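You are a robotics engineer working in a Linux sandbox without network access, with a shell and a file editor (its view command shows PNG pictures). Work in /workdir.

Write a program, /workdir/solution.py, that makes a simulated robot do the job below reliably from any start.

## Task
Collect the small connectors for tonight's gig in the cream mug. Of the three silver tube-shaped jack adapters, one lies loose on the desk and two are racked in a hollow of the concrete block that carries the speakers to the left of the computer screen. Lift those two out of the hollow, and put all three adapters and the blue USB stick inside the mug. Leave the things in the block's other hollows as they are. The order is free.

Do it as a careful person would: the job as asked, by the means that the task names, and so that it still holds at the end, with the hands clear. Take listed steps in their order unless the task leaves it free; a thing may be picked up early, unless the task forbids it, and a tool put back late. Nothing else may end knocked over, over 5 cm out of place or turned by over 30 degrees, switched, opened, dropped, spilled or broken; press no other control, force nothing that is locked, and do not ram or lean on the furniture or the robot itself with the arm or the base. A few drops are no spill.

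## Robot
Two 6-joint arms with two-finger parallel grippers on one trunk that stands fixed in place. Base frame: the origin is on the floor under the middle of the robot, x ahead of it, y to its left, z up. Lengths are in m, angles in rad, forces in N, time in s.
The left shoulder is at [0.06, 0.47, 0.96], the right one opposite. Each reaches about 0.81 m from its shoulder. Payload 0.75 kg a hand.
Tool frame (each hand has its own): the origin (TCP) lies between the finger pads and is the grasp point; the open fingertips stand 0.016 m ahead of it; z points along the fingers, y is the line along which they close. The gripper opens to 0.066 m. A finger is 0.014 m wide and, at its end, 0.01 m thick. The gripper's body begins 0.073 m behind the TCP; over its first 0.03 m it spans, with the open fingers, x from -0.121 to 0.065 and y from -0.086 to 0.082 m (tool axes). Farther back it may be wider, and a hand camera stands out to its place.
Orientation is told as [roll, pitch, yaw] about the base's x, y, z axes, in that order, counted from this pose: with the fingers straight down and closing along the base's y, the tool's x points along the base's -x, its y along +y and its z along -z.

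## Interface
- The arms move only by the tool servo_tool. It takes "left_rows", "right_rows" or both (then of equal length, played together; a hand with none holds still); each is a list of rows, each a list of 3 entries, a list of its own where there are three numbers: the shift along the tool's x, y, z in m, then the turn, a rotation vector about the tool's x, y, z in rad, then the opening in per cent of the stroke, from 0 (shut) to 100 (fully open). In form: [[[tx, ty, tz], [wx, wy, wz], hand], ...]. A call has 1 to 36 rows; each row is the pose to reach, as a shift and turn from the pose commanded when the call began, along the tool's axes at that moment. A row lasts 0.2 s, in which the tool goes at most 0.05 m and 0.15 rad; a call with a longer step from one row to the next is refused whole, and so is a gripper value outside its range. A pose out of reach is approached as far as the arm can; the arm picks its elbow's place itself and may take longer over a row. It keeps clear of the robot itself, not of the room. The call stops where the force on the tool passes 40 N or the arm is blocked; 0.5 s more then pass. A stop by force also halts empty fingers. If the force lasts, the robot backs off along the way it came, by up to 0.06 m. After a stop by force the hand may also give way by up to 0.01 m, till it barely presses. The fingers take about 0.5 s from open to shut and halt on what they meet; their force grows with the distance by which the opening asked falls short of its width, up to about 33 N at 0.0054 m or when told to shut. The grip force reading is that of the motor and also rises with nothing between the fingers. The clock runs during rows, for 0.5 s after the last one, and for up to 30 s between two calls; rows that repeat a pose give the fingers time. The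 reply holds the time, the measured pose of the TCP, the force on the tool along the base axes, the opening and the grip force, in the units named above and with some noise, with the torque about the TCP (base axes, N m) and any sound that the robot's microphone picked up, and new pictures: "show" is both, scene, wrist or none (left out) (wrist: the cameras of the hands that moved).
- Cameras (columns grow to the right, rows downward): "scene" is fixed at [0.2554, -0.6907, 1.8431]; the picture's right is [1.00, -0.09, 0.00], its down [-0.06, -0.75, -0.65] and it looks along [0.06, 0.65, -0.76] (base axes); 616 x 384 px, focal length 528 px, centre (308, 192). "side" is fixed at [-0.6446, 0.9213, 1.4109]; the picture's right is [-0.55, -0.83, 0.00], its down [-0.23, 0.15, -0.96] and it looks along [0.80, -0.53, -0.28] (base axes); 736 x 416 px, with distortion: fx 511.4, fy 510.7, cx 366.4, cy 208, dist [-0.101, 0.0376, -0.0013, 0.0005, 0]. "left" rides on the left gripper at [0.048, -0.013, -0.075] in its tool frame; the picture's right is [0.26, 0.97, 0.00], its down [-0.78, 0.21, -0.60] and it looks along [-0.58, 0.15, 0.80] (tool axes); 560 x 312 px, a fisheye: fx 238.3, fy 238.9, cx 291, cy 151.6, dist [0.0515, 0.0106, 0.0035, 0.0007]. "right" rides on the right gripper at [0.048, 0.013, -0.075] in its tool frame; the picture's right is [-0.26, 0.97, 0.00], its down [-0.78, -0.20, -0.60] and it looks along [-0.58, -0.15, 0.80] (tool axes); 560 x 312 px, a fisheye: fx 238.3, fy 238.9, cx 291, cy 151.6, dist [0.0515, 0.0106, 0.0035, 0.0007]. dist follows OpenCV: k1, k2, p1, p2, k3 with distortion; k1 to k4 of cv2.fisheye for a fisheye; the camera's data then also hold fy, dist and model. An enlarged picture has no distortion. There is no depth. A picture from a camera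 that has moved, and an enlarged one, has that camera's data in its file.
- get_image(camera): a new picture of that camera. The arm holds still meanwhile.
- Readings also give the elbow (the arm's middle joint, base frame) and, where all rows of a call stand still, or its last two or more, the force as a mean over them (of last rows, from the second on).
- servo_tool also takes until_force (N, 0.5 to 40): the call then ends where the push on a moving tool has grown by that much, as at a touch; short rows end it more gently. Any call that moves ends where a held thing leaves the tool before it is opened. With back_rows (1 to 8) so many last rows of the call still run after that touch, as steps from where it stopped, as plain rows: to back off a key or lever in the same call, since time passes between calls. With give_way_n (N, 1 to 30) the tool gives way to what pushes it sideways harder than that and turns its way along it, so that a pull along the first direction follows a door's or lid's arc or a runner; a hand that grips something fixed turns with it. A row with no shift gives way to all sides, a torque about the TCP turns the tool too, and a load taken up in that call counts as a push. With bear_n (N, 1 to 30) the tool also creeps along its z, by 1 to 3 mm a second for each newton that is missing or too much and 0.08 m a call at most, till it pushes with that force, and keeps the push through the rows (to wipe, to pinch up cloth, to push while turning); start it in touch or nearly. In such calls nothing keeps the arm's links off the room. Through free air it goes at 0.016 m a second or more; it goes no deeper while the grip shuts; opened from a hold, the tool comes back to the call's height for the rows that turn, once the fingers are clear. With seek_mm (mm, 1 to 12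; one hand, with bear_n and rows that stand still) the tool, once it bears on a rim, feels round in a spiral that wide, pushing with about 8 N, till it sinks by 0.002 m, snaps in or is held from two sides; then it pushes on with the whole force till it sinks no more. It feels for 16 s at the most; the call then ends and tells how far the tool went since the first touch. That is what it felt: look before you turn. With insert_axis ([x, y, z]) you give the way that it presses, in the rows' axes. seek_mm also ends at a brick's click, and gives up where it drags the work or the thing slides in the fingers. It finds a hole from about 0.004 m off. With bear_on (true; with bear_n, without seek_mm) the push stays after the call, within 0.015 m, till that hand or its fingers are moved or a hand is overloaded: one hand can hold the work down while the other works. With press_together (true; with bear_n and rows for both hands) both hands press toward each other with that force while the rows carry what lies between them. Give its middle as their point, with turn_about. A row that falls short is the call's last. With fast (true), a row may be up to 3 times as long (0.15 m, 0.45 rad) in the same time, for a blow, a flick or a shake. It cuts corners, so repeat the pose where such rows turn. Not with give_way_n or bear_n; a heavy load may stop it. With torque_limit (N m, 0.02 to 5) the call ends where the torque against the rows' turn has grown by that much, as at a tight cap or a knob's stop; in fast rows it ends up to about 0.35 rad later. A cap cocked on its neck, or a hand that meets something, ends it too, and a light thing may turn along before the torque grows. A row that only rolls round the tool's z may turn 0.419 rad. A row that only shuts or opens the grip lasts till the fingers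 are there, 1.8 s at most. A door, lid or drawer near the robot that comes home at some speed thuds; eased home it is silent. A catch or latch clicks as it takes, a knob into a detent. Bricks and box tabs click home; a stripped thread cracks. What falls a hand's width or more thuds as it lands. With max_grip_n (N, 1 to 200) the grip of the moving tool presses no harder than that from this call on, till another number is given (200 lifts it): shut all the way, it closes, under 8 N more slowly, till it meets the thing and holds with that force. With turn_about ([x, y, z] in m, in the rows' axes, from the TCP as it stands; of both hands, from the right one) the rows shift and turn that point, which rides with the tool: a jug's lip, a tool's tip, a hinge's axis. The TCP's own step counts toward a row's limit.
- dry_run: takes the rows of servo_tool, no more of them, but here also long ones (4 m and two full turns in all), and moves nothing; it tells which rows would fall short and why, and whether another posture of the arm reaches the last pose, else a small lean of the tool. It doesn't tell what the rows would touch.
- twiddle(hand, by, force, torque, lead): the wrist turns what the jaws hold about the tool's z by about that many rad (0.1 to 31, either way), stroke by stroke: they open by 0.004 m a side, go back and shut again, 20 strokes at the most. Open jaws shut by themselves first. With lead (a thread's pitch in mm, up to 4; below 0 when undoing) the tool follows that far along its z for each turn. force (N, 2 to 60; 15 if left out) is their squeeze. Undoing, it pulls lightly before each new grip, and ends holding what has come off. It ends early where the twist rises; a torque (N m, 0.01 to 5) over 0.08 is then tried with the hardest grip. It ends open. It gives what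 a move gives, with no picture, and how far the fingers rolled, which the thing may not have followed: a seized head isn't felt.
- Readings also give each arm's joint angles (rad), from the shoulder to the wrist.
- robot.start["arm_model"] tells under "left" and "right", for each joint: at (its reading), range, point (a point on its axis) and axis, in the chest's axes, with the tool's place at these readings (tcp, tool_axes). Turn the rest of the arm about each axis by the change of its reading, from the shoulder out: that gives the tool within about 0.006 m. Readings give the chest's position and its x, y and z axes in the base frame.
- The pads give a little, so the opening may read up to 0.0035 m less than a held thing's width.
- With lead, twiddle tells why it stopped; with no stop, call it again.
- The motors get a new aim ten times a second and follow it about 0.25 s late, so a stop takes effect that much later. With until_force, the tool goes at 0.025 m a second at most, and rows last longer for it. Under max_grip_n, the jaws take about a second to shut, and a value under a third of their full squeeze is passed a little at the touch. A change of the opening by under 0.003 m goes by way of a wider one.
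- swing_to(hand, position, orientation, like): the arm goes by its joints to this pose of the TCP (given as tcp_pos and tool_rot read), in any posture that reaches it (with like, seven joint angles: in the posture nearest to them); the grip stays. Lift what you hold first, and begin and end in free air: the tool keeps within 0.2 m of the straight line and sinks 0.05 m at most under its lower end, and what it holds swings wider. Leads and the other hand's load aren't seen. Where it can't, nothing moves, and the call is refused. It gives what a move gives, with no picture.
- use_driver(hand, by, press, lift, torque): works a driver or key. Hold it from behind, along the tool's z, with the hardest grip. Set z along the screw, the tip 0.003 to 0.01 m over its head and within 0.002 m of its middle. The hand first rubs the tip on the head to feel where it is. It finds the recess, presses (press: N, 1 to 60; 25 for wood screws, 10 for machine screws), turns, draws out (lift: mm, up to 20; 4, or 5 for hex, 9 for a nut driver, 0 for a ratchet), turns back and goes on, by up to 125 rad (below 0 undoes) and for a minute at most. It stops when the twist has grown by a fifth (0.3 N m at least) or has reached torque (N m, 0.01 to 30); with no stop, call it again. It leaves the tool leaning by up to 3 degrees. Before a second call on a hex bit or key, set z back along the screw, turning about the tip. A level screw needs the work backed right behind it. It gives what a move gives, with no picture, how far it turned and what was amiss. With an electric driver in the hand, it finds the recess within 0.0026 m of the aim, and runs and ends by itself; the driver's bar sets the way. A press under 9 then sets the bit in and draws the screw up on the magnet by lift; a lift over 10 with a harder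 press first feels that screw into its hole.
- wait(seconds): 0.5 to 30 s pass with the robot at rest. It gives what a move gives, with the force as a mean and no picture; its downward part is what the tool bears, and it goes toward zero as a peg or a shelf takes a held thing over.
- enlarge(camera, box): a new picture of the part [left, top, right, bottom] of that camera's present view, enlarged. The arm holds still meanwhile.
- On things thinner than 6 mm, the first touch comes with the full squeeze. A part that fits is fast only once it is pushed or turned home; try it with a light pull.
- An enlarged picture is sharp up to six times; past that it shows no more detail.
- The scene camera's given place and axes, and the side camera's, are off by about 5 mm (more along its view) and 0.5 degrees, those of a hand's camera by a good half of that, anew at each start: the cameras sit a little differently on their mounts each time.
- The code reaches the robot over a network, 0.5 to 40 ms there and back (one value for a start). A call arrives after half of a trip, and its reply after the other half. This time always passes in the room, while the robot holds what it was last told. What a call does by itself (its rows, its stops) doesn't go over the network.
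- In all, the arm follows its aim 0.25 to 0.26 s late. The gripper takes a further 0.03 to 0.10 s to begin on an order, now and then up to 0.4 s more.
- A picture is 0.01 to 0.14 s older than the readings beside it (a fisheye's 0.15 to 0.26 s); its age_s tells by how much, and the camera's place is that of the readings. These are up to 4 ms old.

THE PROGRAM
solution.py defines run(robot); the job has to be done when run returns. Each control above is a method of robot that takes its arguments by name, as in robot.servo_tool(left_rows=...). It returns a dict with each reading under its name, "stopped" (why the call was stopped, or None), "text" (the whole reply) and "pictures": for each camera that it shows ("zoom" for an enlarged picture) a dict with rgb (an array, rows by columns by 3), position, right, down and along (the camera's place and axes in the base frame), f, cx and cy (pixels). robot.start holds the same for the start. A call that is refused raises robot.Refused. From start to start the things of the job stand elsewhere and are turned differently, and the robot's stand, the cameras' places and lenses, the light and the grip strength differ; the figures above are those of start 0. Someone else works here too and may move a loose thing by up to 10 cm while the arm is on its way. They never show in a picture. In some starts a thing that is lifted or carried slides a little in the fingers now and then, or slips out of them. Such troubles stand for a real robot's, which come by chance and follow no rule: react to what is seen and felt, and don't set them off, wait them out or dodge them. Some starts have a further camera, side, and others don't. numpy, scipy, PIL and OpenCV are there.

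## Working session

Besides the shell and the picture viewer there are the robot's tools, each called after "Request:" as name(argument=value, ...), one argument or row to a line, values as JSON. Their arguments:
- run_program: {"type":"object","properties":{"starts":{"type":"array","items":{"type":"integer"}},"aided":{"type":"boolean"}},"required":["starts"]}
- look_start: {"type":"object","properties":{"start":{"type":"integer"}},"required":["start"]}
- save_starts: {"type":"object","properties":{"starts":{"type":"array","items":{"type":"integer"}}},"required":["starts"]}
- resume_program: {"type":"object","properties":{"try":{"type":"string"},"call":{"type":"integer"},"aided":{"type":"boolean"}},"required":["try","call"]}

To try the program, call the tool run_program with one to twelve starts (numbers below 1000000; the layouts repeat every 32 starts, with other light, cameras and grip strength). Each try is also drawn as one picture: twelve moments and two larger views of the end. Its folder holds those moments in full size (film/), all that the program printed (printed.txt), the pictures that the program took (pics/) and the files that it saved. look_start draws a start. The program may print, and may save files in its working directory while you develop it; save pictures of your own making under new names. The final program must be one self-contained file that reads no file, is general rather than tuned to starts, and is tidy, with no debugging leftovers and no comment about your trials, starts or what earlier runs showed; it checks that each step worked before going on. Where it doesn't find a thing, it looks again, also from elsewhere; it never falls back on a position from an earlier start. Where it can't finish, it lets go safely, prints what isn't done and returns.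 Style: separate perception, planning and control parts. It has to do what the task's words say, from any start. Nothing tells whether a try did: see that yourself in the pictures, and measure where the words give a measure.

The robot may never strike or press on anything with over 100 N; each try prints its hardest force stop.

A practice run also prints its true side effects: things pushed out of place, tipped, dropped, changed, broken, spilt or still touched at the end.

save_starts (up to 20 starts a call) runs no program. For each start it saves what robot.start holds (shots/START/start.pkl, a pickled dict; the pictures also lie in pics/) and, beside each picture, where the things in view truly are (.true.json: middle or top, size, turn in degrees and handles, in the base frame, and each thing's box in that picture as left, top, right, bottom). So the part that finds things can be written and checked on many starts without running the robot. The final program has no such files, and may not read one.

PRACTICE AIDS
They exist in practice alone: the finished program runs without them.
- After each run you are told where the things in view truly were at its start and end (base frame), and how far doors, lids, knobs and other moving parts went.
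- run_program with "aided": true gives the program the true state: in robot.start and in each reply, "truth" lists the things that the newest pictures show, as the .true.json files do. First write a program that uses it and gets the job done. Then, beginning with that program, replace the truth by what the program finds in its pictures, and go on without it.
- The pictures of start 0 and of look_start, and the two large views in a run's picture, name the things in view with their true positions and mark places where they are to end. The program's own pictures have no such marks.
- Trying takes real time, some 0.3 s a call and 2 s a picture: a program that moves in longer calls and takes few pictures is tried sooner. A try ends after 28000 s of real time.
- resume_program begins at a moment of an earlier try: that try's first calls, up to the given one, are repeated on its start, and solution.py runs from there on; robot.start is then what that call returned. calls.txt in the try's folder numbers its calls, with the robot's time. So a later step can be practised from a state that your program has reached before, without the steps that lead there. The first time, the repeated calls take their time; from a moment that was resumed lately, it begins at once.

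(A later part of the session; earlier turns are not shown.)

```bash
cd /workdir && cat src/40_planning.py
```

```text
# =============================================================================
# Planning
# =============================================================================

class Setback(Exception):
    """A step did not work, but may when it is tried again."""


class Room:
    """The workplace as last seen: the block with the furniture round it, the desk and the mug."""

    def __init__(self, block):
        self.block, self.mug = block, None

    @property
    def frame(self):
        return level_pose(self.block[:3, 3], heading_of(self.block[:3, 0]) - BLOCK_SKEW)

    @property
    def desk(self):
        """The desk's level, as the block and the mug tell it."""
        return np.mean([self.block[2, 3] + DESK_LEVEL] + ([] if self.mug is None else [self.mug[2, 3]]))

    def spot(self, ahead, left):
        return np.r_[place(self.frame, (ahead, left, 0))[:2], self.desk]

    def from_furniture(self, points, pieces=FURNITURE):
        local = place(inverse(self.frame), points)
        return np.min([box_distance(local @ turn(skew * Z), *corners) for skew, *corners in pieces], axis=0)

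    def from_mug(self, points):
        if self.mug is None:
            return np.ones(points.shape[:-1])
        local = place(inverse(self.mug), points)
        body = corner_distance(np.linalg.norm(local[..., :2], axis=-1) - MUG_RADIUS, local[..., 2] - MUG_HEIGHT)
        return np.minimum(body, box_distance(local, *HANDLE_BOX))

    def near_clearance(self, points):
        """The gap to the mug, or to the furniture, whose place is known less well."""
        return min(self.from_mug(points).min(), self.from_furniture(points).min() - 0.012)

    def travel_clearance(self, points):
        """The gap to the furniture and to a mug that may stand anywhere on the desk."""
        return min(points[:, 2].min() - self.desk - MUG_HEIGHT, self.from_furniture(points).min())

    def in_sight(self, camera, points):
        lines = np.linspace(points, camera, 30)
        return min(self.from_mug(lines).min(), self.from_furniture(lines).min()) > 0

    def on_desk(self, points):
        local = place(inverse(self.frame), points)
        return (local[:, 0] > DESK_CORNER[0]).all() and (local[:, 1] < DESK_CORNER[1]).all()


# --- reach and routes --------------------------------------------------------

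EASY_LOW = np.array([-2.8, -1.6, 0.72, -2.9, 0.2, -2.9])      # joint angles that leave room for corrections
EASY_HIGH = np.array([2.8, 1.15, 2.9, 2.9, 2.05, 2.9])
DETOURS = ((0, 0), (0.1, 0), (0.2, 0), (0.2, 0.2), (0.35, 0.1), (0.35, 0.35), (0.5, 0), (0.5, 0.3))   # shoulder up, elbow in


def within_reach(tool, side="left"):
    joints = joint_angles(tool, side)
    return joints is not None and (joints > EASY_LOW).all() and (joints < EASY_HIGH).all()


def strain(*tools):
    """A cost for a stretched arm, whose friction reads as a force on the hand."""
    return (max(1.0 - min(joint_angles(tool)[2] for tool in tools), 0) / 0.2) ** 2


def arm_cloud(joints, hand, side="left"):
    """Points of the forearm and of a hand, given in its tool frame."""
    elbow, wrist, tool = arm_points(joints, side)
    return np.vstack([place(tool, hand), around(np.linspace(wrist, elbow, 6), 0.04)])


def cloud_at(tool, hand, side="left"):
    return arm_cloud(joint_angles(tool, side), hand, side)


def backed(tool, distance):
    return tool @ pose(-distance * Z)


def lowest(tool, points):
    return place(tool, points)[:, 2].min()


def backed_up_to(tool, hand, level):
    """The pose drawn back along the fingers until all of the hand is above a level."""
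    return backed(tool, max(level - lowest(tool, hand), 0) / -tool[2, 2])


def joint_line(start, end):
    """Joint angles from start to end, close enough for one row each."""
    count = int(np.abs(end - start) @ [0.5, 0.4, 0.35, 0.2, 0.2, 0.15] / 0.05) + 3
    return np.linspace(start, end, count + 1)


def plan_route(room, start, goal, hand, side="left"):
    """Joint angles from start to goal, with as small a detour as keeps the arm clear."""
    line = joint_line(start, goal)
    arch = np.sin(np.linspace(0, np.pi, len(line)))
    routes = []
    for up, inward in DETOURS:
        route = line + np.outer(arch, [0, -up, inward, 0, 0, 0])
        gaps = np.array([room.travel_clearance(arm_cloud(joints, hand, side)) for joints in route])
        spare = (gaps - np.linspace(*np.minimum(gaps[[0, -1]], 0.035), len(line))).min()
        if spare > -0.004:
            return route
        routes.append((spare, route))
    spare, route = max(routes, key=lambda pair: pair[0])
    if spare < -0.02:
        raise Setback("there is no free route")
    return route


def plan_view(room, spot, round_by=0.0, side="left"):
    """A hand pose from which the camera looks steeply down on a spot; round_by turns it round the spot."""
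    hand, towards = hand_points(STROKE), heading_of(spot - SHOULDER[side]) + round_by
    options = lattice(span(-75, 75, 15) * DEG, span(30, 100, 10) * DEG, (0.24, 0.3))
    for swing, dip, distance in sorted(options, key=lambda o: 0.5 * abs(o[0]) + abs(o[1] - 90 * DEG) + o[2]):
        axes = pointing(towards + swing, dip)
        tool = pose(spot - distance * axes @ FREE_SIGHT, axes) @ pose(-CAMERA)
        if (within_reach(tool, side) and room.travel_clearance(cloud_at(tool, hand, side)) > 0.03
                and room.from_furniture(np.linspace(place(tool, CAMERA), spot, 20)[:-3]).min() > 0):
            return tool
    return None


# --- on the desk -------------------------------------------------------------

TRAVEL_HEIGHT = MUG_HEIGHT + 0.03


@dataclasses.dataclass
class Grasp:
    """The hand's pose in the frame of a connector or of the block, its opening and the room it has."""
    tool: np.ndarray
    opening: float
    gap: float


def stand_off(tool, hand):
    """Where the approach to a grasp on the desk begins."""
    return backed_up_to(tool, hand, lowest(tool, hand) + TRAVEL_HEIGHT)


def approach_gap(room, tool, hand, least=-np.inf):
    """The narrowest gap on the approach to a grasp; the check ends at the first one under least."""
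    gap = np.inf
    for step in straight_line(tool, stand_off(tool, hand), 0.025, first=True):
        gap = min(gap, room.near_clearance(cloud_at(step, hand)) if within_reach(step) else -1)
        if gap <= least:
            break
    return gap


@functools.cache
def grasp_options(shape):
    """Ways to take a lying connector: cost, hand's axes, place along it and opening, best first.

    A skewed grasp turns the connector as the fingers close; in a leaning one a finger stands
    higher; one by the ends is only good for moving it to a place with more room.
    """
    across = lattice(span(-45, 45, 15) * DEG, shape.grips, (0.018, 0.01))
    skew, grip, play = across.T
    holds = np.column_stack([1.5 * np.abs(skew) + 3 * skew ** 2 + 30 * np.abs(grip - grip[0]) + 40 * (play[0] - play),
                             skew, grip, np.round(shape.width / np.cos(skew) + 0.012 * np.abs(np.tan(skew)) + play, 3)])
    holds = np.vstack([holds, (3.5, np.pi / 2, shape.length / 2, STROKE)])
    hold, back, dip, lean = lattice(range(len(holds)), (0, np.pi), span(60, 130, 5) * DEG, span(-20, 20, 4) * DEG).T
    costs, skew, grip, opening = holds[hold.astype(int)].T
    axes = turn(np.outer(skew, Z)) @ turn(np.outer(lean, X)) @ turn(np.outer(back, Z)) @ turn(np.outer(np.pi / 2 + dip, Y))
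    width = np.where(opening < STROKE, shape.width, shape.length)
    costs = (costs + 0.7 * np.arccos(-(axes @ unit(TIP - CAMERA))[:, 2]) ** 2 + 0.3 * np.arccos(-axes[:, 2, 2])
             + ((width + 0.01) * lean / 0.004) ** 2)
    return [(costs[i], axes[i], grip[i], opening[i]) for i in np.argsort(costs)]


def plan_desk_grasp(room, connector):
    """A grasp that is approached along the fingers, as square and as well seen as the room allows."""
    desk, best, best_cost = connector.ground(), None, np.inf
    for cost, axes, grip, opening in grasp_options(connector.shape):
        if cost >= best_cost:
            break
        hand = hand_points(opening)
        tool = connector.pose @ pose(grip * X, axes) @ pose(-TIP)
        tool = backed(tool, (desk - lowest(tool, fingers(opening))) / -tool[2, 2])
        ends = tool, stand_off(tool, hand)
        if lowest(tool, HAND_BODY) < desk + 0.008 or not all(map(within_reach, ends)):
            continue
        cost += strain(*ends)
        if cost < best_cost:
            least = max(0.016 - 0.007 * np.sqrt(best_cost - cost), 0)
            gap = approach_gap(room, tool, hand, least)
            if gap > least:
                best = Grasp(inverse(connector.pose) @ tool, opening, gap)
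                best_cost = cost + (max(0.016 - gap, 0) / 0.007) ** 2
    if best is None:
        raise Setback(f"the hand has no room at the {connector.shape.name}")
    return best


def is_square(shape, opening):
    """Whether fingers that are this far apart hold such a connector across its body."""
    return opening < shape.width + 0.005


def as_held(connector, hand, opening):
    """A lying connector in the tool frame, once the fingers have centred and perhaps squared it."""
    if not is_square(connector.shape, opening):
        held = connector.seen_from(hand)
        return Item(held.shape, shifted(held.pose, -held.middle()[1] * Y))
    along = unit(np.cross(hand[:3, 1], Z))
    along *= np.sign(along @ connector.pose[:3, 0])
    grip = place(hand, TIP)
    start = grip - along * ((grip - connector.at(0)) @ connector.pose[:3, 0])
    lying = level_pose(np.r_[start[:2], connector.pose[2, 3]], heading_of(along))
    return Item(connector.shape, lying).seen_from(hand)


def plan_put_down(room, tool, hand):
    """Where to bring a held connector down on a free part of the desk, at about its present slant."""
    spots = [room.spot(-0.19, left) for left in (-0.03, -0.13, -0.25)]
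    spot = max(spots, key=lambda spot: min(room.from_mug(spot), 0.09))
    dip = np.clip(np.arccos(-tool[2, 0]), 65 * DEG, 110 * DEG)
    sides = [heading_of(spot - SHOULDER["left"]) + swing * DEG for swing in (0, 45, -45, 90, -90)]
    options = [backed_up_to(hand_at(spot, dip, side), hand, room.desk) for side in sides]
    return max(options, key=lambda option: min(approach_gap(room, option, hand), 0.02))


# --- in the mug --------------------------------------------------------------

RELEASE_PLAY = 0.005
MUG_ROOM = MUG_BORE - 0.0065    # the radius within which hand and connector may go down
MUG_KEEP_FREE = 0.035           # the height that the connectors in the mug may take up


def mug_entries(hand, held, dips, guarded):
    """For each dip, the hand's pose that takes the held connector deepest into a mug, and that depth.

    The pose counts from the mug's foot. Out to the guarded radius, the hand stays over the rim.
    """
    centres = lattice(*[span(-0.03, 0.03, 0.002)] * 2)
    for dip in dips:
        axes = pointing(0, dip)
        points, load = hand @ axes.T, held.points() @ axes.T
        radii = np.linalg.norm(points[:, :2] - centres[:, None], axis=-1)
        rims = np.where((radii > MUG_ROOM) & (radii < guarded), points[:, 2], 1).min(1) - 0.008
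        rims = np.minimum(rims, load[:, 2].min() + MUG_HEIGHT - MUG_KEEP_FREE)
        best = np.argmax(rims - 0.05 * np.linalg.norm(centres - load[:, :2].mean(0), axis=1))
        depth = rims[best] - load[:, 2].mean()
        if depth > 0.004:
            yield pose(-np.r_[centres[best], rims[best] - MUG_HEIGHT], axes), depth


def plan_release(room, hand, held, start):
    """The hand's pose for letting go, as a shift from the mug's foot.

    A far mug is reached only with a flat hand, whose body then sinks beside it.
    """
    towards = heading_of(room.mug[:3, 3] - SHOULDER["left"])
    for dips, guarded in ((span(40, 130, 10), np.inf), (span(20, 160, 5), MUG_RADIUS + 0.02)):
        options = []
        for (entry, depth), swing in itertools.product(mug_entries(hand, held, dips * DEG, guarded), span(-180, 170, 10) * DEG):
            entry = level_pose((0, 0, 0), towards + swing) @ entry
            way = release_way(room.mug, entry, hand)
            if all(map(within_reach, way)):
                body = place(way[-1], HAND_BODY)
                gap = min(room.from_furniture(cloud_at(step, hand)).min() for step in way)
                if gap > 0.012 and room.from_mug(body).min() > 0.007 and body[:, 2].min() > room.desk + 0.025:
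                    options.append((-40 * depth + 0.2 * np.abs(joint_angles(way[0]) - start).sum()
                                    + 100 * max(0.03 - gap, 0) + strain(*way), entry))
        if options:
            return min(options, key=lambda option: option[0])[1]
    raise Setback("the hand cannot get into the mug")


def release_way(mug, entry, hand):
    """The poses on the way into the mug: in view of it, just over its rim, and inside."""
    inside, rim = shifted(entry, mug[:3, 3]), mug[2, 3] + MUG_HEIGHT
    over = shifted(inside, (rim + 0.012 - lowest(inside, hand)) * Z)
    return backed_up_to(over, hand, rim + 0.05), over, inside


# --- in the hollow (poses in the block's frame) ------------------------------

def block_clearance(points):
    """The room that points in the block's frame have at the adapters' hollow.

    A gap in front of the block counts threefold, since nothing has to slide along there.
    """
    inside, before = -box_distance(points, *HOLLOW_ROOM), -3 * points[..., 0]
    both = np.hypot(np.maximum(inside, 0), np.maximum(before, 0))
    return np.where(both > 0, both, np.maximum(inside, before))


def hand_at(spot, dip, yaw=0.0, point=HEEL):
    """The pose that brings a point of the hand, its heel unless told otherwise, to a spot."""
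    return pose(spot, pointing(yaw, dip)) @ pose(-point)


AMPLE_GAP = 0.003


def raised(tool, hand):
    """The pose, lifted off the hollow's floor as far as its roof allows."""
    points = place(tool, hand)
    top = points[points[:, 0] > 0, 2].max(initial=0)
    return shifted(tool, np.clip(HOLLOW_ROOM[1][2] - AMPLE_GAP - top, 0, 0.008) * Z)


def best_slant(room, spots, costs, point, opening, dips, best_dip, least_gap, play=lambda yaw: 1, held=None):
    """Choose a spot for a point of the hand, and a dip and yaw that leave the fingers room.

    play(yaw) is their gap to what lies between them. Gives the cost and the grasp, or None.
    """
    hand = np.vstack([fingers(opening), HAND_BODY[::3]] + ([held.points(0.005)] if held else [])) - point
    best = np.inf, None
    for dip, yaw in lattice(dips, span(-20, 20, 2) * DEG):
        tool = room.block @ hand_at(spots[0], dip, yaw, point)
        if within_reach(tool):
            points = hand @ pointing(yaw, dip).T
            near = points[points[:, 0] + spots[:, 0].max() > -AMPLE_GAP]
            gaps = np.minimum(block_clearance(spots[:, None] + near).min(1, initial=1), play(yaw))
            totals = costs + 600 * np.maximum(AMPLE_GAP - gaps, 0) + 1.5 * abs(yaw) + abs(dip - best_dip) + strain(tool) / 2
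            choice = np.where(gaps > least_gap, totals, np.inf).argmin()
            if gaps[choice] > least_gap and totals[choice] < best[0]:
                best = totals[choice], Grasp(hand_at(spots[choice], dip, yaw, point), opening, gaps[choice])
    return best


def plan_barrel_grasp(room, face, least_bite=0.006, least_gap=0.002):
    """The pose from which the fingers sink round the barrel with this face, or None if they cannot get there."""
    bite, aside = lattice(span(0.012, least_bite, -0.003), span(-0.004, 0.004, 0.001)).T
    spots = np.column_stack([face[0] + bite, face[1] + aside, np.full_like(bite, HOLLOW_FLOOR + AMPLE_GAP)])
    costs = 6000 * (bite.max() - bite) ** 2 + 40 * np.abs(aside)
    options = []
    for opening in (0.024, 0.02, 0.017):
        def play(yaw):
            return (opening - ADAPTER.width) / 2 - np.maximum(np.abs(aside), np.abs(aside - bite * np.tan(yaw)))

        options.append(best_slant(room, spots, costs, HEEL, opening, span(0, 24, 3) * DEG, 18 * DEG, least_gap, play))
    return min(options, key=lambda pair: pair[0])[1]


def first_to_grasp(room, faces):
    """The first of these barrel faces that the fingers can get at, with its grasp; or None, None."""
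    for face in faces:
        grasp = plan_barrel_grasp(room, face)
        if grasp:
            return face, grasp
    return None, None


WAY_OUT = np.array([(0.005, -0.016), (-0.125, -0.069)])     # the heel's way past the recorder, over the bare desk


# --- the shim ----------------------------------------------------------------

SHIM_OPENING = 0.04
SHIM_HOLDS = {      # each hand's pose in the shim's frame
    "right": hand_at((0.022, 0, -0.006), 40 * DEG),
    "left": hand_at((SHIM.length - 0.02, 0, -0.001), 0, np.pi, TIP)}
MEETINGS = [        # the shim's poses for changing hands
    pose((0.33, -0.07, 1.1), turn(heading * DEG * Z) @ turn(-rise * DEG * Y)) for heading, rise in ((90, 6), (100, 0))]
OVERHANG = 0.0105       # how far a barrel may stand over the hollow's edge
PIN_TOP = AXIS_HEIGHT + ADAPTER.plug_width / 2


def stretch(tool):
    """How far the right arm's elbow is straighter than is good at a pose."""
    joints = joint_angles(tool, "right")
    return np.inf if joints is None else max(1 - joints[2], 0)


def swung(shim, angle, about=SHIM.length):
    """The shim's pose after its round end has gone aside; pushed there, it swings about its other end."""
    return shim @ level_pose(about * X, angle) @ pose(-about * X)


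def plan_rake(shim):
    """The pose of the shut right hand just behind the shim's end, in the shim's frame; as steep as is in reach."""
    options = [hand_at((0.02, -0.028, -SHIM.height / 2), dip, -75 * DEG) for dip in span(40, 22, -2) * DEG]
    return min(options, key=lambda tool: stretch(shim @ tool))


def plan_swing(shim):
    """How far the shim has to swing to the front before the right hand can get square to its end."""
    for angle in span(0, -36, -4) * DEG:
        if stretch(swung(shim, angle) @ SHIM_HOLDS["right"]) < 0.12 and stretch(shim @ plan_rake(shim)) < 0.3:
            return angle
    raise Setback("the shim is out of reach")


def raked(tool, angle):
    """Where a hand that stands behind the shim's end has to go to swing it by that angle."""
    heel = place(tool, HEEL)
    return shifted(tool, place(swung(np.eye(4), angle), heel + 0.012 * Y) - heel)


def plan_shim_return(home):
    """The pose for laying the shim back: as near to the one it had as the right hand reaches with ease."""
    nearer = unit((SHOULDER["right"] - home[:3, 3]) * [1, 1, 0])
    options = [(np.hypot(angle, 13 * shift), shifted(swung(home, angle, SHIM.length / 2), shift * nearer))
               for angle, shift in lattice(span(0, -22, -2) * DEG, span(0, 0.033, 0.003))]
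    return min(options, key=lambda option: option[0] + stretch(option[1] @ SHIM_HOLDS["right"]))[1]


def plan_stroke(room, held, opening, face):
    """The hand's poses with the shim over an adapter, slanting down on its barrel's far edge, and drawn to the front.

    An adapter too close to a wall for the fingers is drawn over the edge of the hollow.
    """
    tip, beyond = place(held.pose, -SHIM.height / 2 * Z), span(0.014, 0.005, -0.001)
    spots = [face[0] + ADAPTER.body_length, np.clip(face[1], -0.029, 0.029), PIN_TOP] + np.outer(beyond, X)
    costs, pitch = 3 * ((beyond[0] - beyond) / 0.008) ** 2, np.arcsin(-held.pose[0, 0])
    (_, over), (_, down) = (best_slant(room, spots + height * Z, costs, tip, opening, span(0, 26, 1) * DEG,
                                       20 * DEG - pitch, 0.001, held=held) for height in (0.007, 0))
    if over is None or down is None:
        raise Setback("the shim does not reach the adapter")
    goal = 0.006 if plan_barrel_grasp(room, np.r_[0.01, face[1:]]) or face[0] > 0.03 else -OVERHANG
    return over.tool, shifted(down.tool, -0.003 * Z), shifted(down.tool, (goal - face[0], 0, -0.005))
```

```bash
cd /workdir && cat src/20_camera.py src/25_block.py src/35_shim.py
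```

```text
# =============================================================================
# Perception
# =============================================================================

class View:
    """A picture of the hand camera, with the hand's pose, its opening and what it holds."""

    def __init__(self, picture, hand=None, opening=None, mount=np.eye(4), held=None):
        self.rgb = np.asarray(picture["rgb"], np.float32)
        self.smooth = cv2.GaussianBlur(self.rgb, (0, 0), 0.7)
        axes = np.column_stack([picture[name] for name in ("right", "down", "along")])
        self.camera = pose(picture["position"], axes) @ mount
        self.focal = np.array([picture["f"], picture.get("fy", picture["f"])])
        self.centre = np.array([picture["cx"], picture["cy"]]) - 0.5
        self.model, self.dist = picture.get("model"), picture.get("dist")
        self.size = np.array(self.rgb.shape[1::-1])
        self.hand, self.opening, self.held = hand, opening, held
        self.block = None       # the block's pose as it showed from here

    def pixels(self, points):
        x, y, z = np.moveaxis((points - self.camera[:3, 3]) @ self.camera[:3, :3], -1, 0)
        if self.model == "fisheye":
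            radius = np.hypot(x, y) + 1e-12
            angle = np.minimum(np.arctan2(radius, z), 1.5)
            scale = angle * np.polyval(np.r_[self.dist[::-1], 1], angle ** 2) / radius
            a, b = x * scale, y * scale
        else:
            a, b = x / np.maximum(z, 1e-4), y / np.maximum(z, 1e-4)
            if self.model == "radial":
                k1, k2, p1, p2, k3 = self.dist
                r2 = np.minimum(a * a + b * b, 1.5)
                scale = np.polyval([k3, k2, k1, 1], r2)
                a, b = (a * scale + 2 * p1 * a * b + p2 * (r2 + 2 * a * a),
                        b * scale + 2 * p2 * a * b + p1 * (r2 + 2 * b * b))
        return np.stack([a, b], -1) * self.focal + self.centre

    def colours(self, pixels, image=None):
        flat = pixels.reshape(-1, pixels.shape[-2], 2).astype(np.float32)
        image = self.smooth if image is None else image
        values = [cv2.remap(image, part, None, cv2.INTER_LINEAR, borderMode=cv2.BORDER_REPLICATE)
                  for part in np.array_split(flat, len(flat) // 30000 + 1)]
        return np.concatenate(values).reshape(pixels.shape[:-1] + image.shape[2:])

    def inside(self, pixels):
        fits = ((pixels > 2) & (pixels < self.size - 3)).all(-1)
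        if self.model == "fisheye":
            fits &= np.linalg.norm((pixels - self.centre) / self.focal, axis=-1) < 1.12
        return fits

    def finger_mask(self):
        mask = np.zeros(self.rgb.shape[:2], np.uint8)
        parts = [self.held.points()] if self.held else []
        for finger in (1, -1):
            points = finger_hull(self.opening, finger)
            parts += [points[points[:, 2] > -0.04], points[points[:, 2] < -0.03]]
        for part in parts:
            corners = np.clip(self.pixels(place(self.hand, part)), -3e4, 3e4).astype(np.int32)
            cv2.fillConvexPoly(mask, cv2.convexHull(corners), 255)
        return cv2.dilate(mask, np.ones((5, 5), np.uint8))

    def shows(self, pixels):
        """Which pixels are in the picture and not behind the fingers."""
        return self.inside(pixels) & (self.colours(pixels, self.finger_mask) == 0)


def normals_of(curves):
    tangent = unit(np.concatenate([np.gradient(curve, axis=-2) for curve in curves], -2) + 1e-12)
    return np.stack([tangent[..., 1], -tangent[..., 0]], -1)


def colour_step(before, after):
    """The strength of an edge of any colour, from 0 to 1."""
    change = np.linalg.norm(after - before, axis=-1)
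    return change / (change + 12 + 0.1 * np.linalg.norm(after + before, axis=-1))


def rising_step(before, after):
    """The strength of an edge from dark to bright, from 0 to 1."""
    change = np.maximum((after - before).sum(-1), 0)
    return change / (change + 20 + 0.1 * (after + before).sum(-1))


def find_edges(view, curves, reach, step, masked):
    """The strongest edge across each point of the curves: place, normal and weight."""
    points, normals = np.vstack(curves), normals_of(curves)
    offsets = np.arange(-reach - 1, reach + 1.01, 0.25)
    profile = view.colours(points[:, None] + offsets[:, None] * normals[:, None])
    before, after, offsets = profile[:, :-8], profile[:, 8:], offsets[4:-4]
    strength = step(before, after)
    change = np.linalg.norm(after - before, axis=-1) * (strength > 0)
    peaks = np.zeros_like(change, bool)
    peaks[:, 1:-1] = (change[:, 1:-1] >= change[:, :-2]) & (change[:, 1:-1] > change[:, 2:])
    merit = peaks * strength * (1 - 0.4 * (offsets / reach) ** 2)
    found = points + offsets[merit.argmax(1), None] * normals
    seen = view.shows(found) if masked else view.inside(found)
    return found, normals, np.minimum(merit.max(1) / 0.4, 1) * seen, seen


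def fit_outline(views, outline, spread, reaches, step=colour_step, start=None, masked=True):
    """Fit parameters so that outline(view, parameters), curves in pixels, lies on edges.

    spread is how far each parameter is expected to be from zero; reaches are the
    search distances of the rounds, as angles. Gives the parameters and the share of
    the visible outline that lies on an edge.
    """
    spread = np.asarray(spread, float)
    values = np.zeros(len(spread)) if start is None else np.array(start, float)

    def points_at(parameters):
        return np.vstack([curve for view in views for curve in outline(view, parameters)])

    for reach in reaches:
        parts = [find_edges(view, outline(view, values), max(1.5, reach * view.focal[0]), step, masked)
                 for view in views]
        found, normals, weight, seen = (np.concatenate(column) for column in zip(*parts))
        slack = np.concatenate([np.full(len(part[0]), max(0.5, reach * view.focal[0] / 3))
                                for view, part in zip(views, parts)])
        here = points_at(values)
        miss = ((found - here) * normals).sum(1) / slack
        slope = np.column_stack([((points_at(values + 1e-3 * change) - here) * normals).sum(1) * 1e3 / slack
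                                 for change in np.diag(spread)])
        move = np.zeros(len(spread))
        for _ in range(6):
            trust = 0.25 * weight / (1 + (miss - slope @ move) ** 2) ** 2
            move = np.linalg.solve((slope.T * trust) @ slope + np.eye(len(spread)),
                                   slope.T @ (trust * miss) - values / spread)
        values = values + move * spread
    agrees = weight * (np.abs(miss - slope @ move) < 1.5)
    return values, agrees.sum() / max(seen.sum(), 0.25 * len(seen))


def edge_support(view, curves, gap=1.0, step=colour_step, masked=True):
    """The mean edge strength along curves, which may hold many guesses at once."""
    points, normals = np.concatenate(curves, -2), normals_of(curves)
    seen = view.shows(points) if masked else view.inside(points)
    strength = step(view.colours(points - gap * normals), view.colours(points + gap * normals))
    return (strength * seen).sum(-1) / np.maximum(seen.sum(-1), 0.6 * seen.shape[-1])


# --- the hand camera's mount -------------------------------------------------

def finger_outline(opening):
    """The edges of the fingers that the hand camera sees against the background."""
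    curves = []
    for finger in (1, -1):
        curves.append(finger_edge(span(0.002, 0.04, 0.002), opening, finger, True, True))
        if opening > 0.015:
            curves.append(finger_edge(span(0.002, 0.05, 0.002), opening, finger, False, False))
        if opening > 0.03 or finger > 0:
            corners = [finger_edge([0], opening, finger, side, False)[0] for side in (True, False)]
            curves.append(np.linspace(*corners, 8)[1:-1])
    return curves


def find_mount(views):
    """How the hand camera really sits, from the fingers: a correction and its merit."""
    def outline(view, change):
        undo = view.camera @ inverse(nudge(change)) @ inverse(view.camera)
        play = change[6] * (view.opening - STROKE / 2) / STROKE + change[7]
        return [view.pixels(place(undo @ view.hand, curve)) for curve in finger_outline(view.opening + play)]

    shifts = lattice(*[span(-0.009, 0.009, 0.001)] * 3)
    support = sum(edge_support(view, [view.pixels(place(view.hand, curve) - (shifts @ view.camera[:3, :3].T)[:, None])
                                      for curve in finger_outline(view.opening)], 0.006 * view.focal[0], masked=False)
                  for view in views)
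    best = shifts[np.argmax(support)]
    change, merit = fit_outline(views, outline, [0.004] * 3 + [0.005] * 3 + [0.0005] * 2,
                                (0.02, 0.012, 0.012, 0.008, 0.006, 0.006), start=np.r_[best, np.zeros(5)], masked=False)
    return nudge(change), merit


# --- the block ---------------------------------------------------------------

MOUTHS = [hollow_outline(*hollow) for hollow in HOLLOWS]


def fit_block(view, guess, leeway):
    """The block's pose as this picture shows it, and the merit of the fit."""
    sight = place(inverse(guess), view.camera[:3, 3])
    cell = max(0.0015, leeway / 15)
    shifts = lattice([0], span(-leeway, leeway, cell), span(-leeway, leeway, cell))
    gap = max(cell * view.focal[0] / np.linalg.norm(sight), 1.5)
    trials = []
    for nearer, roll in lattice((-0.5, 0, 0.5), (-2, 0, 2)) * leeway if leeway > 0.01 else [(0, 0)]:
        trial = guess @ pose(nearer * unit(sight), turn(roll * X))
        curves = [view.pixels(place(trial, mouth[::2] + shifts[:, None])) for mouth in MOUTHS]
        support = edge_support(view, curves, gap, rising_step)
        trials.append((support.max(), trial @ pose(shifts[support.argmax()])))
    guess = max(trials, key=lambda pair: pair[0])[1]

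    def outline(view, change):
        return [view.pixels(place(guess @ nudge(change), mouth)) for mouth in MOUTHS]

    change, merit = fit_outline([view], outline, [leeway] * 3 + [3 * leeway] * 3,
                                (0.03, 0.03, 0.02, 0.014, 0.01, 0.007, 0.005, 0.004), rising_step)
    return guess @ nudge(change), merit


def follow_block(view, guess):
    """Fit the block near a guess, with more leeway as long as the fit is doubtful."""
    fits = []
    for leeway in (0.008, 0.015, 0.022, 0.03):
        fits.append(fit_block(view, guess, leeway))
        if fits[-1][1] > 0.8:
            break
    return max(fits, key=lambda fit: fit[1])


def find_block(view):
    """Search a picture for an upright face with the block's three hollows."""
    cell = 0.004
    across, up = span(*BLOCK_SIDES, cell), span(BLOCK_FOOT, BLOCK_TOP, cell)
    face = lattice([0], across, up)
    template = (in_hollow(face) < 0).reshape(len(across), len(up)).astype(np.float32)
    sideways, heights = span(-0.7, 0.7, cell), span(0.85, 1.2, cell)
    brightness, guesses = np.log(view.smooth.sum(-1) + 40), []
    for heading, distance in itertools.product(span(-30, 60, 10) * DEG, 0.2 * 1.05 ** np.arange(28)):
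        plane = level_pose(view.camera[:3, 3] * [1, 1, 0], heading) @ pose(distance * X)
        pixels = view.pixels(place(plane, lattice([0], sideways, heights))).reshape(len(sideways), -1, 2)
        match = cv2.matchTemplate(view.colours(pixels, brightness), template, cv2.TM_CCOEFF_NORMED)
        seen = cv2.matchTemplate(view.shows(pixels).astype(np.float32), 0 * template + 1, cv2.TM_CCORR)
        match[seen < 0.8 * template.size] = 0
        i, j = np.unravel_index(match.argmax(), match.shape)
        guess = plane @ pose([0, sideways[i] - across[0], heights[j] - up[0]])
        if np.linalg.norm(guess[:3, 3] - SHOULDER["left"]) < 0.85:
            guesses.append((match.max(), guess))
    guesses.sort(key=lambda pair: -pair[0])
    return max((fit_block(view, guess, 0.02) for _, guess in guesses[:4]), key=lambda fit: fit[1], default=(None, 0))


FACE_RIM = ring(BARREL_RADIUS, -130 * DEG, 130 * DEG)
FACE_SOCKET = ring(SOCKET_RADIUS, count=12)


def face_curves(view, middles):
    """The rim and the socket of barrel faces with these middles in the block's frame."""
    return [view.pixels(place(view.block, middles[..., None, :] + shape)) for shape in (FACE_RIM, FACE_SOCKET)]


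def face_support(view, rim, socket):
    gap = 0.0005 * view.focal[0] / np.linalg.norm(view.block[:3, 3] - view.camera[:3, 3])
    return 0.75 * edge_support(view, [rim], gap, rising_step) + 0.25 * edge_support(view, [socket], gap)


def find_barrel_faces(views):
    """The blunt ends of adapters in the hollow: (merit, middle in the block's frame), best first."""
    places = lattice(span(-0.02, 0.135, 0.002), span(-0.035, 0.035, 0.0005), AXIS_HEIGHT + span(-0.0005, 0.0005, 0.0005))
    supports, discs, seen = [], [], 0
    for view in views:
        rim, socket = face_curves(view, places)
        supports.append(face_support(view, rim, socket))
        seen += np.minimum(view.shows(rim).mean(1) / 0.6, 1)
        discs.append((socket.mean(1), np.linalg.norm(rim[:, 0] - socket.mean(1), axis=1)))
    supports, faces = np.array(supports), []
    for _ in range(3):
        merit = supports.sum(0) / np.maximum(seen, 2)
        best = merit.argmax()
        change, _ = fit_outline(views, lambda view, change: face_curves(view, places[best] + change)[:1],
                                [0.01, 0.002, 0.0004], (0.005, 0.003, 0.002), rising_step)
        faces.append((merit[best], places[best] + change))
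        for support, (middles, radii) in zip(supports, discs):
            support[np.linalg.norm(middles - middles[best], axis=1) < 0.8 * radii[best]] = 0
    return faces


# --- the wooden shim (frame: x from its round end to its square one, z up) ----

def shim_rim(step=0.001):
    """Points all round the shim, and the outward normals there."""
    corners, normals = [], []
    for quarter, radius in enumerate((0.0035, 0.0075, 0.0075, 0.0035)):
        outward = circle(1, count=16)[np.arange(4 * quarter, 4 * quarter + 5) % 16]
        centre = SHIM.length / 2 * X + np.sign(outward[2]) * (np.array([SHIM.length, SHIM.width, 0]) / 2 - radius)
        corners.append(centre + radius * outward)
        normals.append(outward)
    loop, outward = (np.vstack(part + part[:1])[:21] for part in (corners, normals))
    return resampled(loop, loop, step), resampled(outward, loop, step)


def shim_edges(camera, count=72):
    """The shim's silhouette for a camera in its frame, in even steps as seen from there; its normals point outwards."""
    points, outward = shim_rim()
    facing = np.tanh(20 * (unit(camera - points) * outward).sum(1))
    points[:, 2] = -facing * np.sign(camera[2]) * SHIM.height / 2
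    sights = unit(points - camera)
    return resampled(points, sights, run_lengths(sights)[-1] / count)[::1 if camera[2] < 0 else -1]


def shim_step(inside, outside):
    """The strength of an edge round orange wood, which may glare white, from 0 to 1."""
    paler = np.maximum((inside - outside) @ [1, 0, -1], 0)
    within, beyond = (np.maximum(ramp(-coolness(side), 0.7, 1.2), ramp(side[..., 1], 170, 230)) for side in (inside, outside))
    return np.maximum(paler / (paler + 8 + 0.1 * inside[..., 0]), within * (1 - beyond) * colour_step(inside, outside))


def fit_shim(view, guess, spread, pivot=SHIM.length / 2 * X):
    """The shim's pose from its outline, and the merit of the fit. spread and pivot count in its own frame."""
    edges = shim_edges(place(inverse(guess), view.camera[:3, 3]))

    def moved(change):
        return guess @ pose(pivot) @ nudge(change) @ pose(-pivot)

    change, merit = fit_outline([view], lambda view, change: [view.pixels(place(moved(change), edges))],
                                spread, (0.045, 0.03, 0.02, 0.014, 0.01, 0.007, 0.005), shim_step)
    return moved(change), merit


def follow_shim(view, guess, leeway):
    """The shim's pose near a guess, and the merit of the fit."""
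    camera, middle = view.camera[:3, 3], place(guess, SHIM.length / 2 * X)
    edges, sight = shim_edges(place(inverse(guess), camera))[::2], unit(middle - camera)
    across, steps, tilts = unit(np.cross(sight, guess[:3, 0])), span(-leeway, leeway, 0.003), span(-8, 8, 4) * DEG
    shifts = lattice(steps, steps) @ [across, np.cross(sight, across)]
    gap, trials = 0.002 * view.focal[0] / np.linalg.norm(middle - camera), []
    for nearer, yaw, pitch in lattice(span(-leeway, leeway, 0.018), tilts, tilts):
        trial = pose(middle - nearer * sight, guess[:3, :3] @ turn((0, pitch, yaw))) @ pose(-SHIM.length / 2 * X)
        support = edge_support(view, [view.pixels(place(trial, edges) + shifts[:, None])], gap, shim_step)
        trials.append((support.max(), shifted(trial, shifts[support.argmax()])))
    trials.sort(key=lambda pair: -pair[0])
    fits = [fit_shim(view, trial, [0.01] * 3 + [0.04, 0.07, 0.07]) for _, trial in trials[:6]]
    return max(fits, key=lambda fit: fit[1])


def fit_held_shim(view, guess):
    """The pose of the shim in the fingers, where it can pivot but hardly slide; and the merit of the fit."""
    pivot = place(inverse(guess) @ view.hand, TIP / 2)
    trials = [guess @ pose(pivot, turn(pitch * Y)) @ pose(-pivot) for pitch in span(-12, 12, 3) * DEG]
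    return max((fit_shim(view, trial, [0.001, 0.001, 0.0007, 0.01, 0.05, 0.01], pivot) for trial in trials),
               key=lambda fit: fit[1])


def find_shim(view, spot, reach):
    """The shim, lying within reach of a point of the shelf with its round end to the right; and the merit."""
    cell, margin = 0.002, 0.076
    places, colours, seen = top_view(view, spot, reach + margin, cell)
    orange = ramp(narrow_parts(colours[..., 0] - colours[..., 2], 0.03 / cell), 10, 50)
    steps, headings, merits = span(-margin, margin, cell), span(0, 176, 4) * DEG, []
    for heading in headings:
        local = lattice(steps, steps, [0]).reshape(len(steps), -1, 3) @ turn(heading * Z)
        outside = box_distance(local + SHIM.length / 2 * X, *SHIM.parts()[0])
        merits.append(mean_under(outside < 0, orange, seen, 0.8) - mean_under(abs(outside - 0.007) < 0.004, orange, seen))
    which, *best = np.unravel_index(np.argmax(merits), np.shape(merits))
    return follow_shim(view, level_pose(places[tuple(best)], headings[which]) @ pose(-SHIM.length / 2 * X), 0.04)
```

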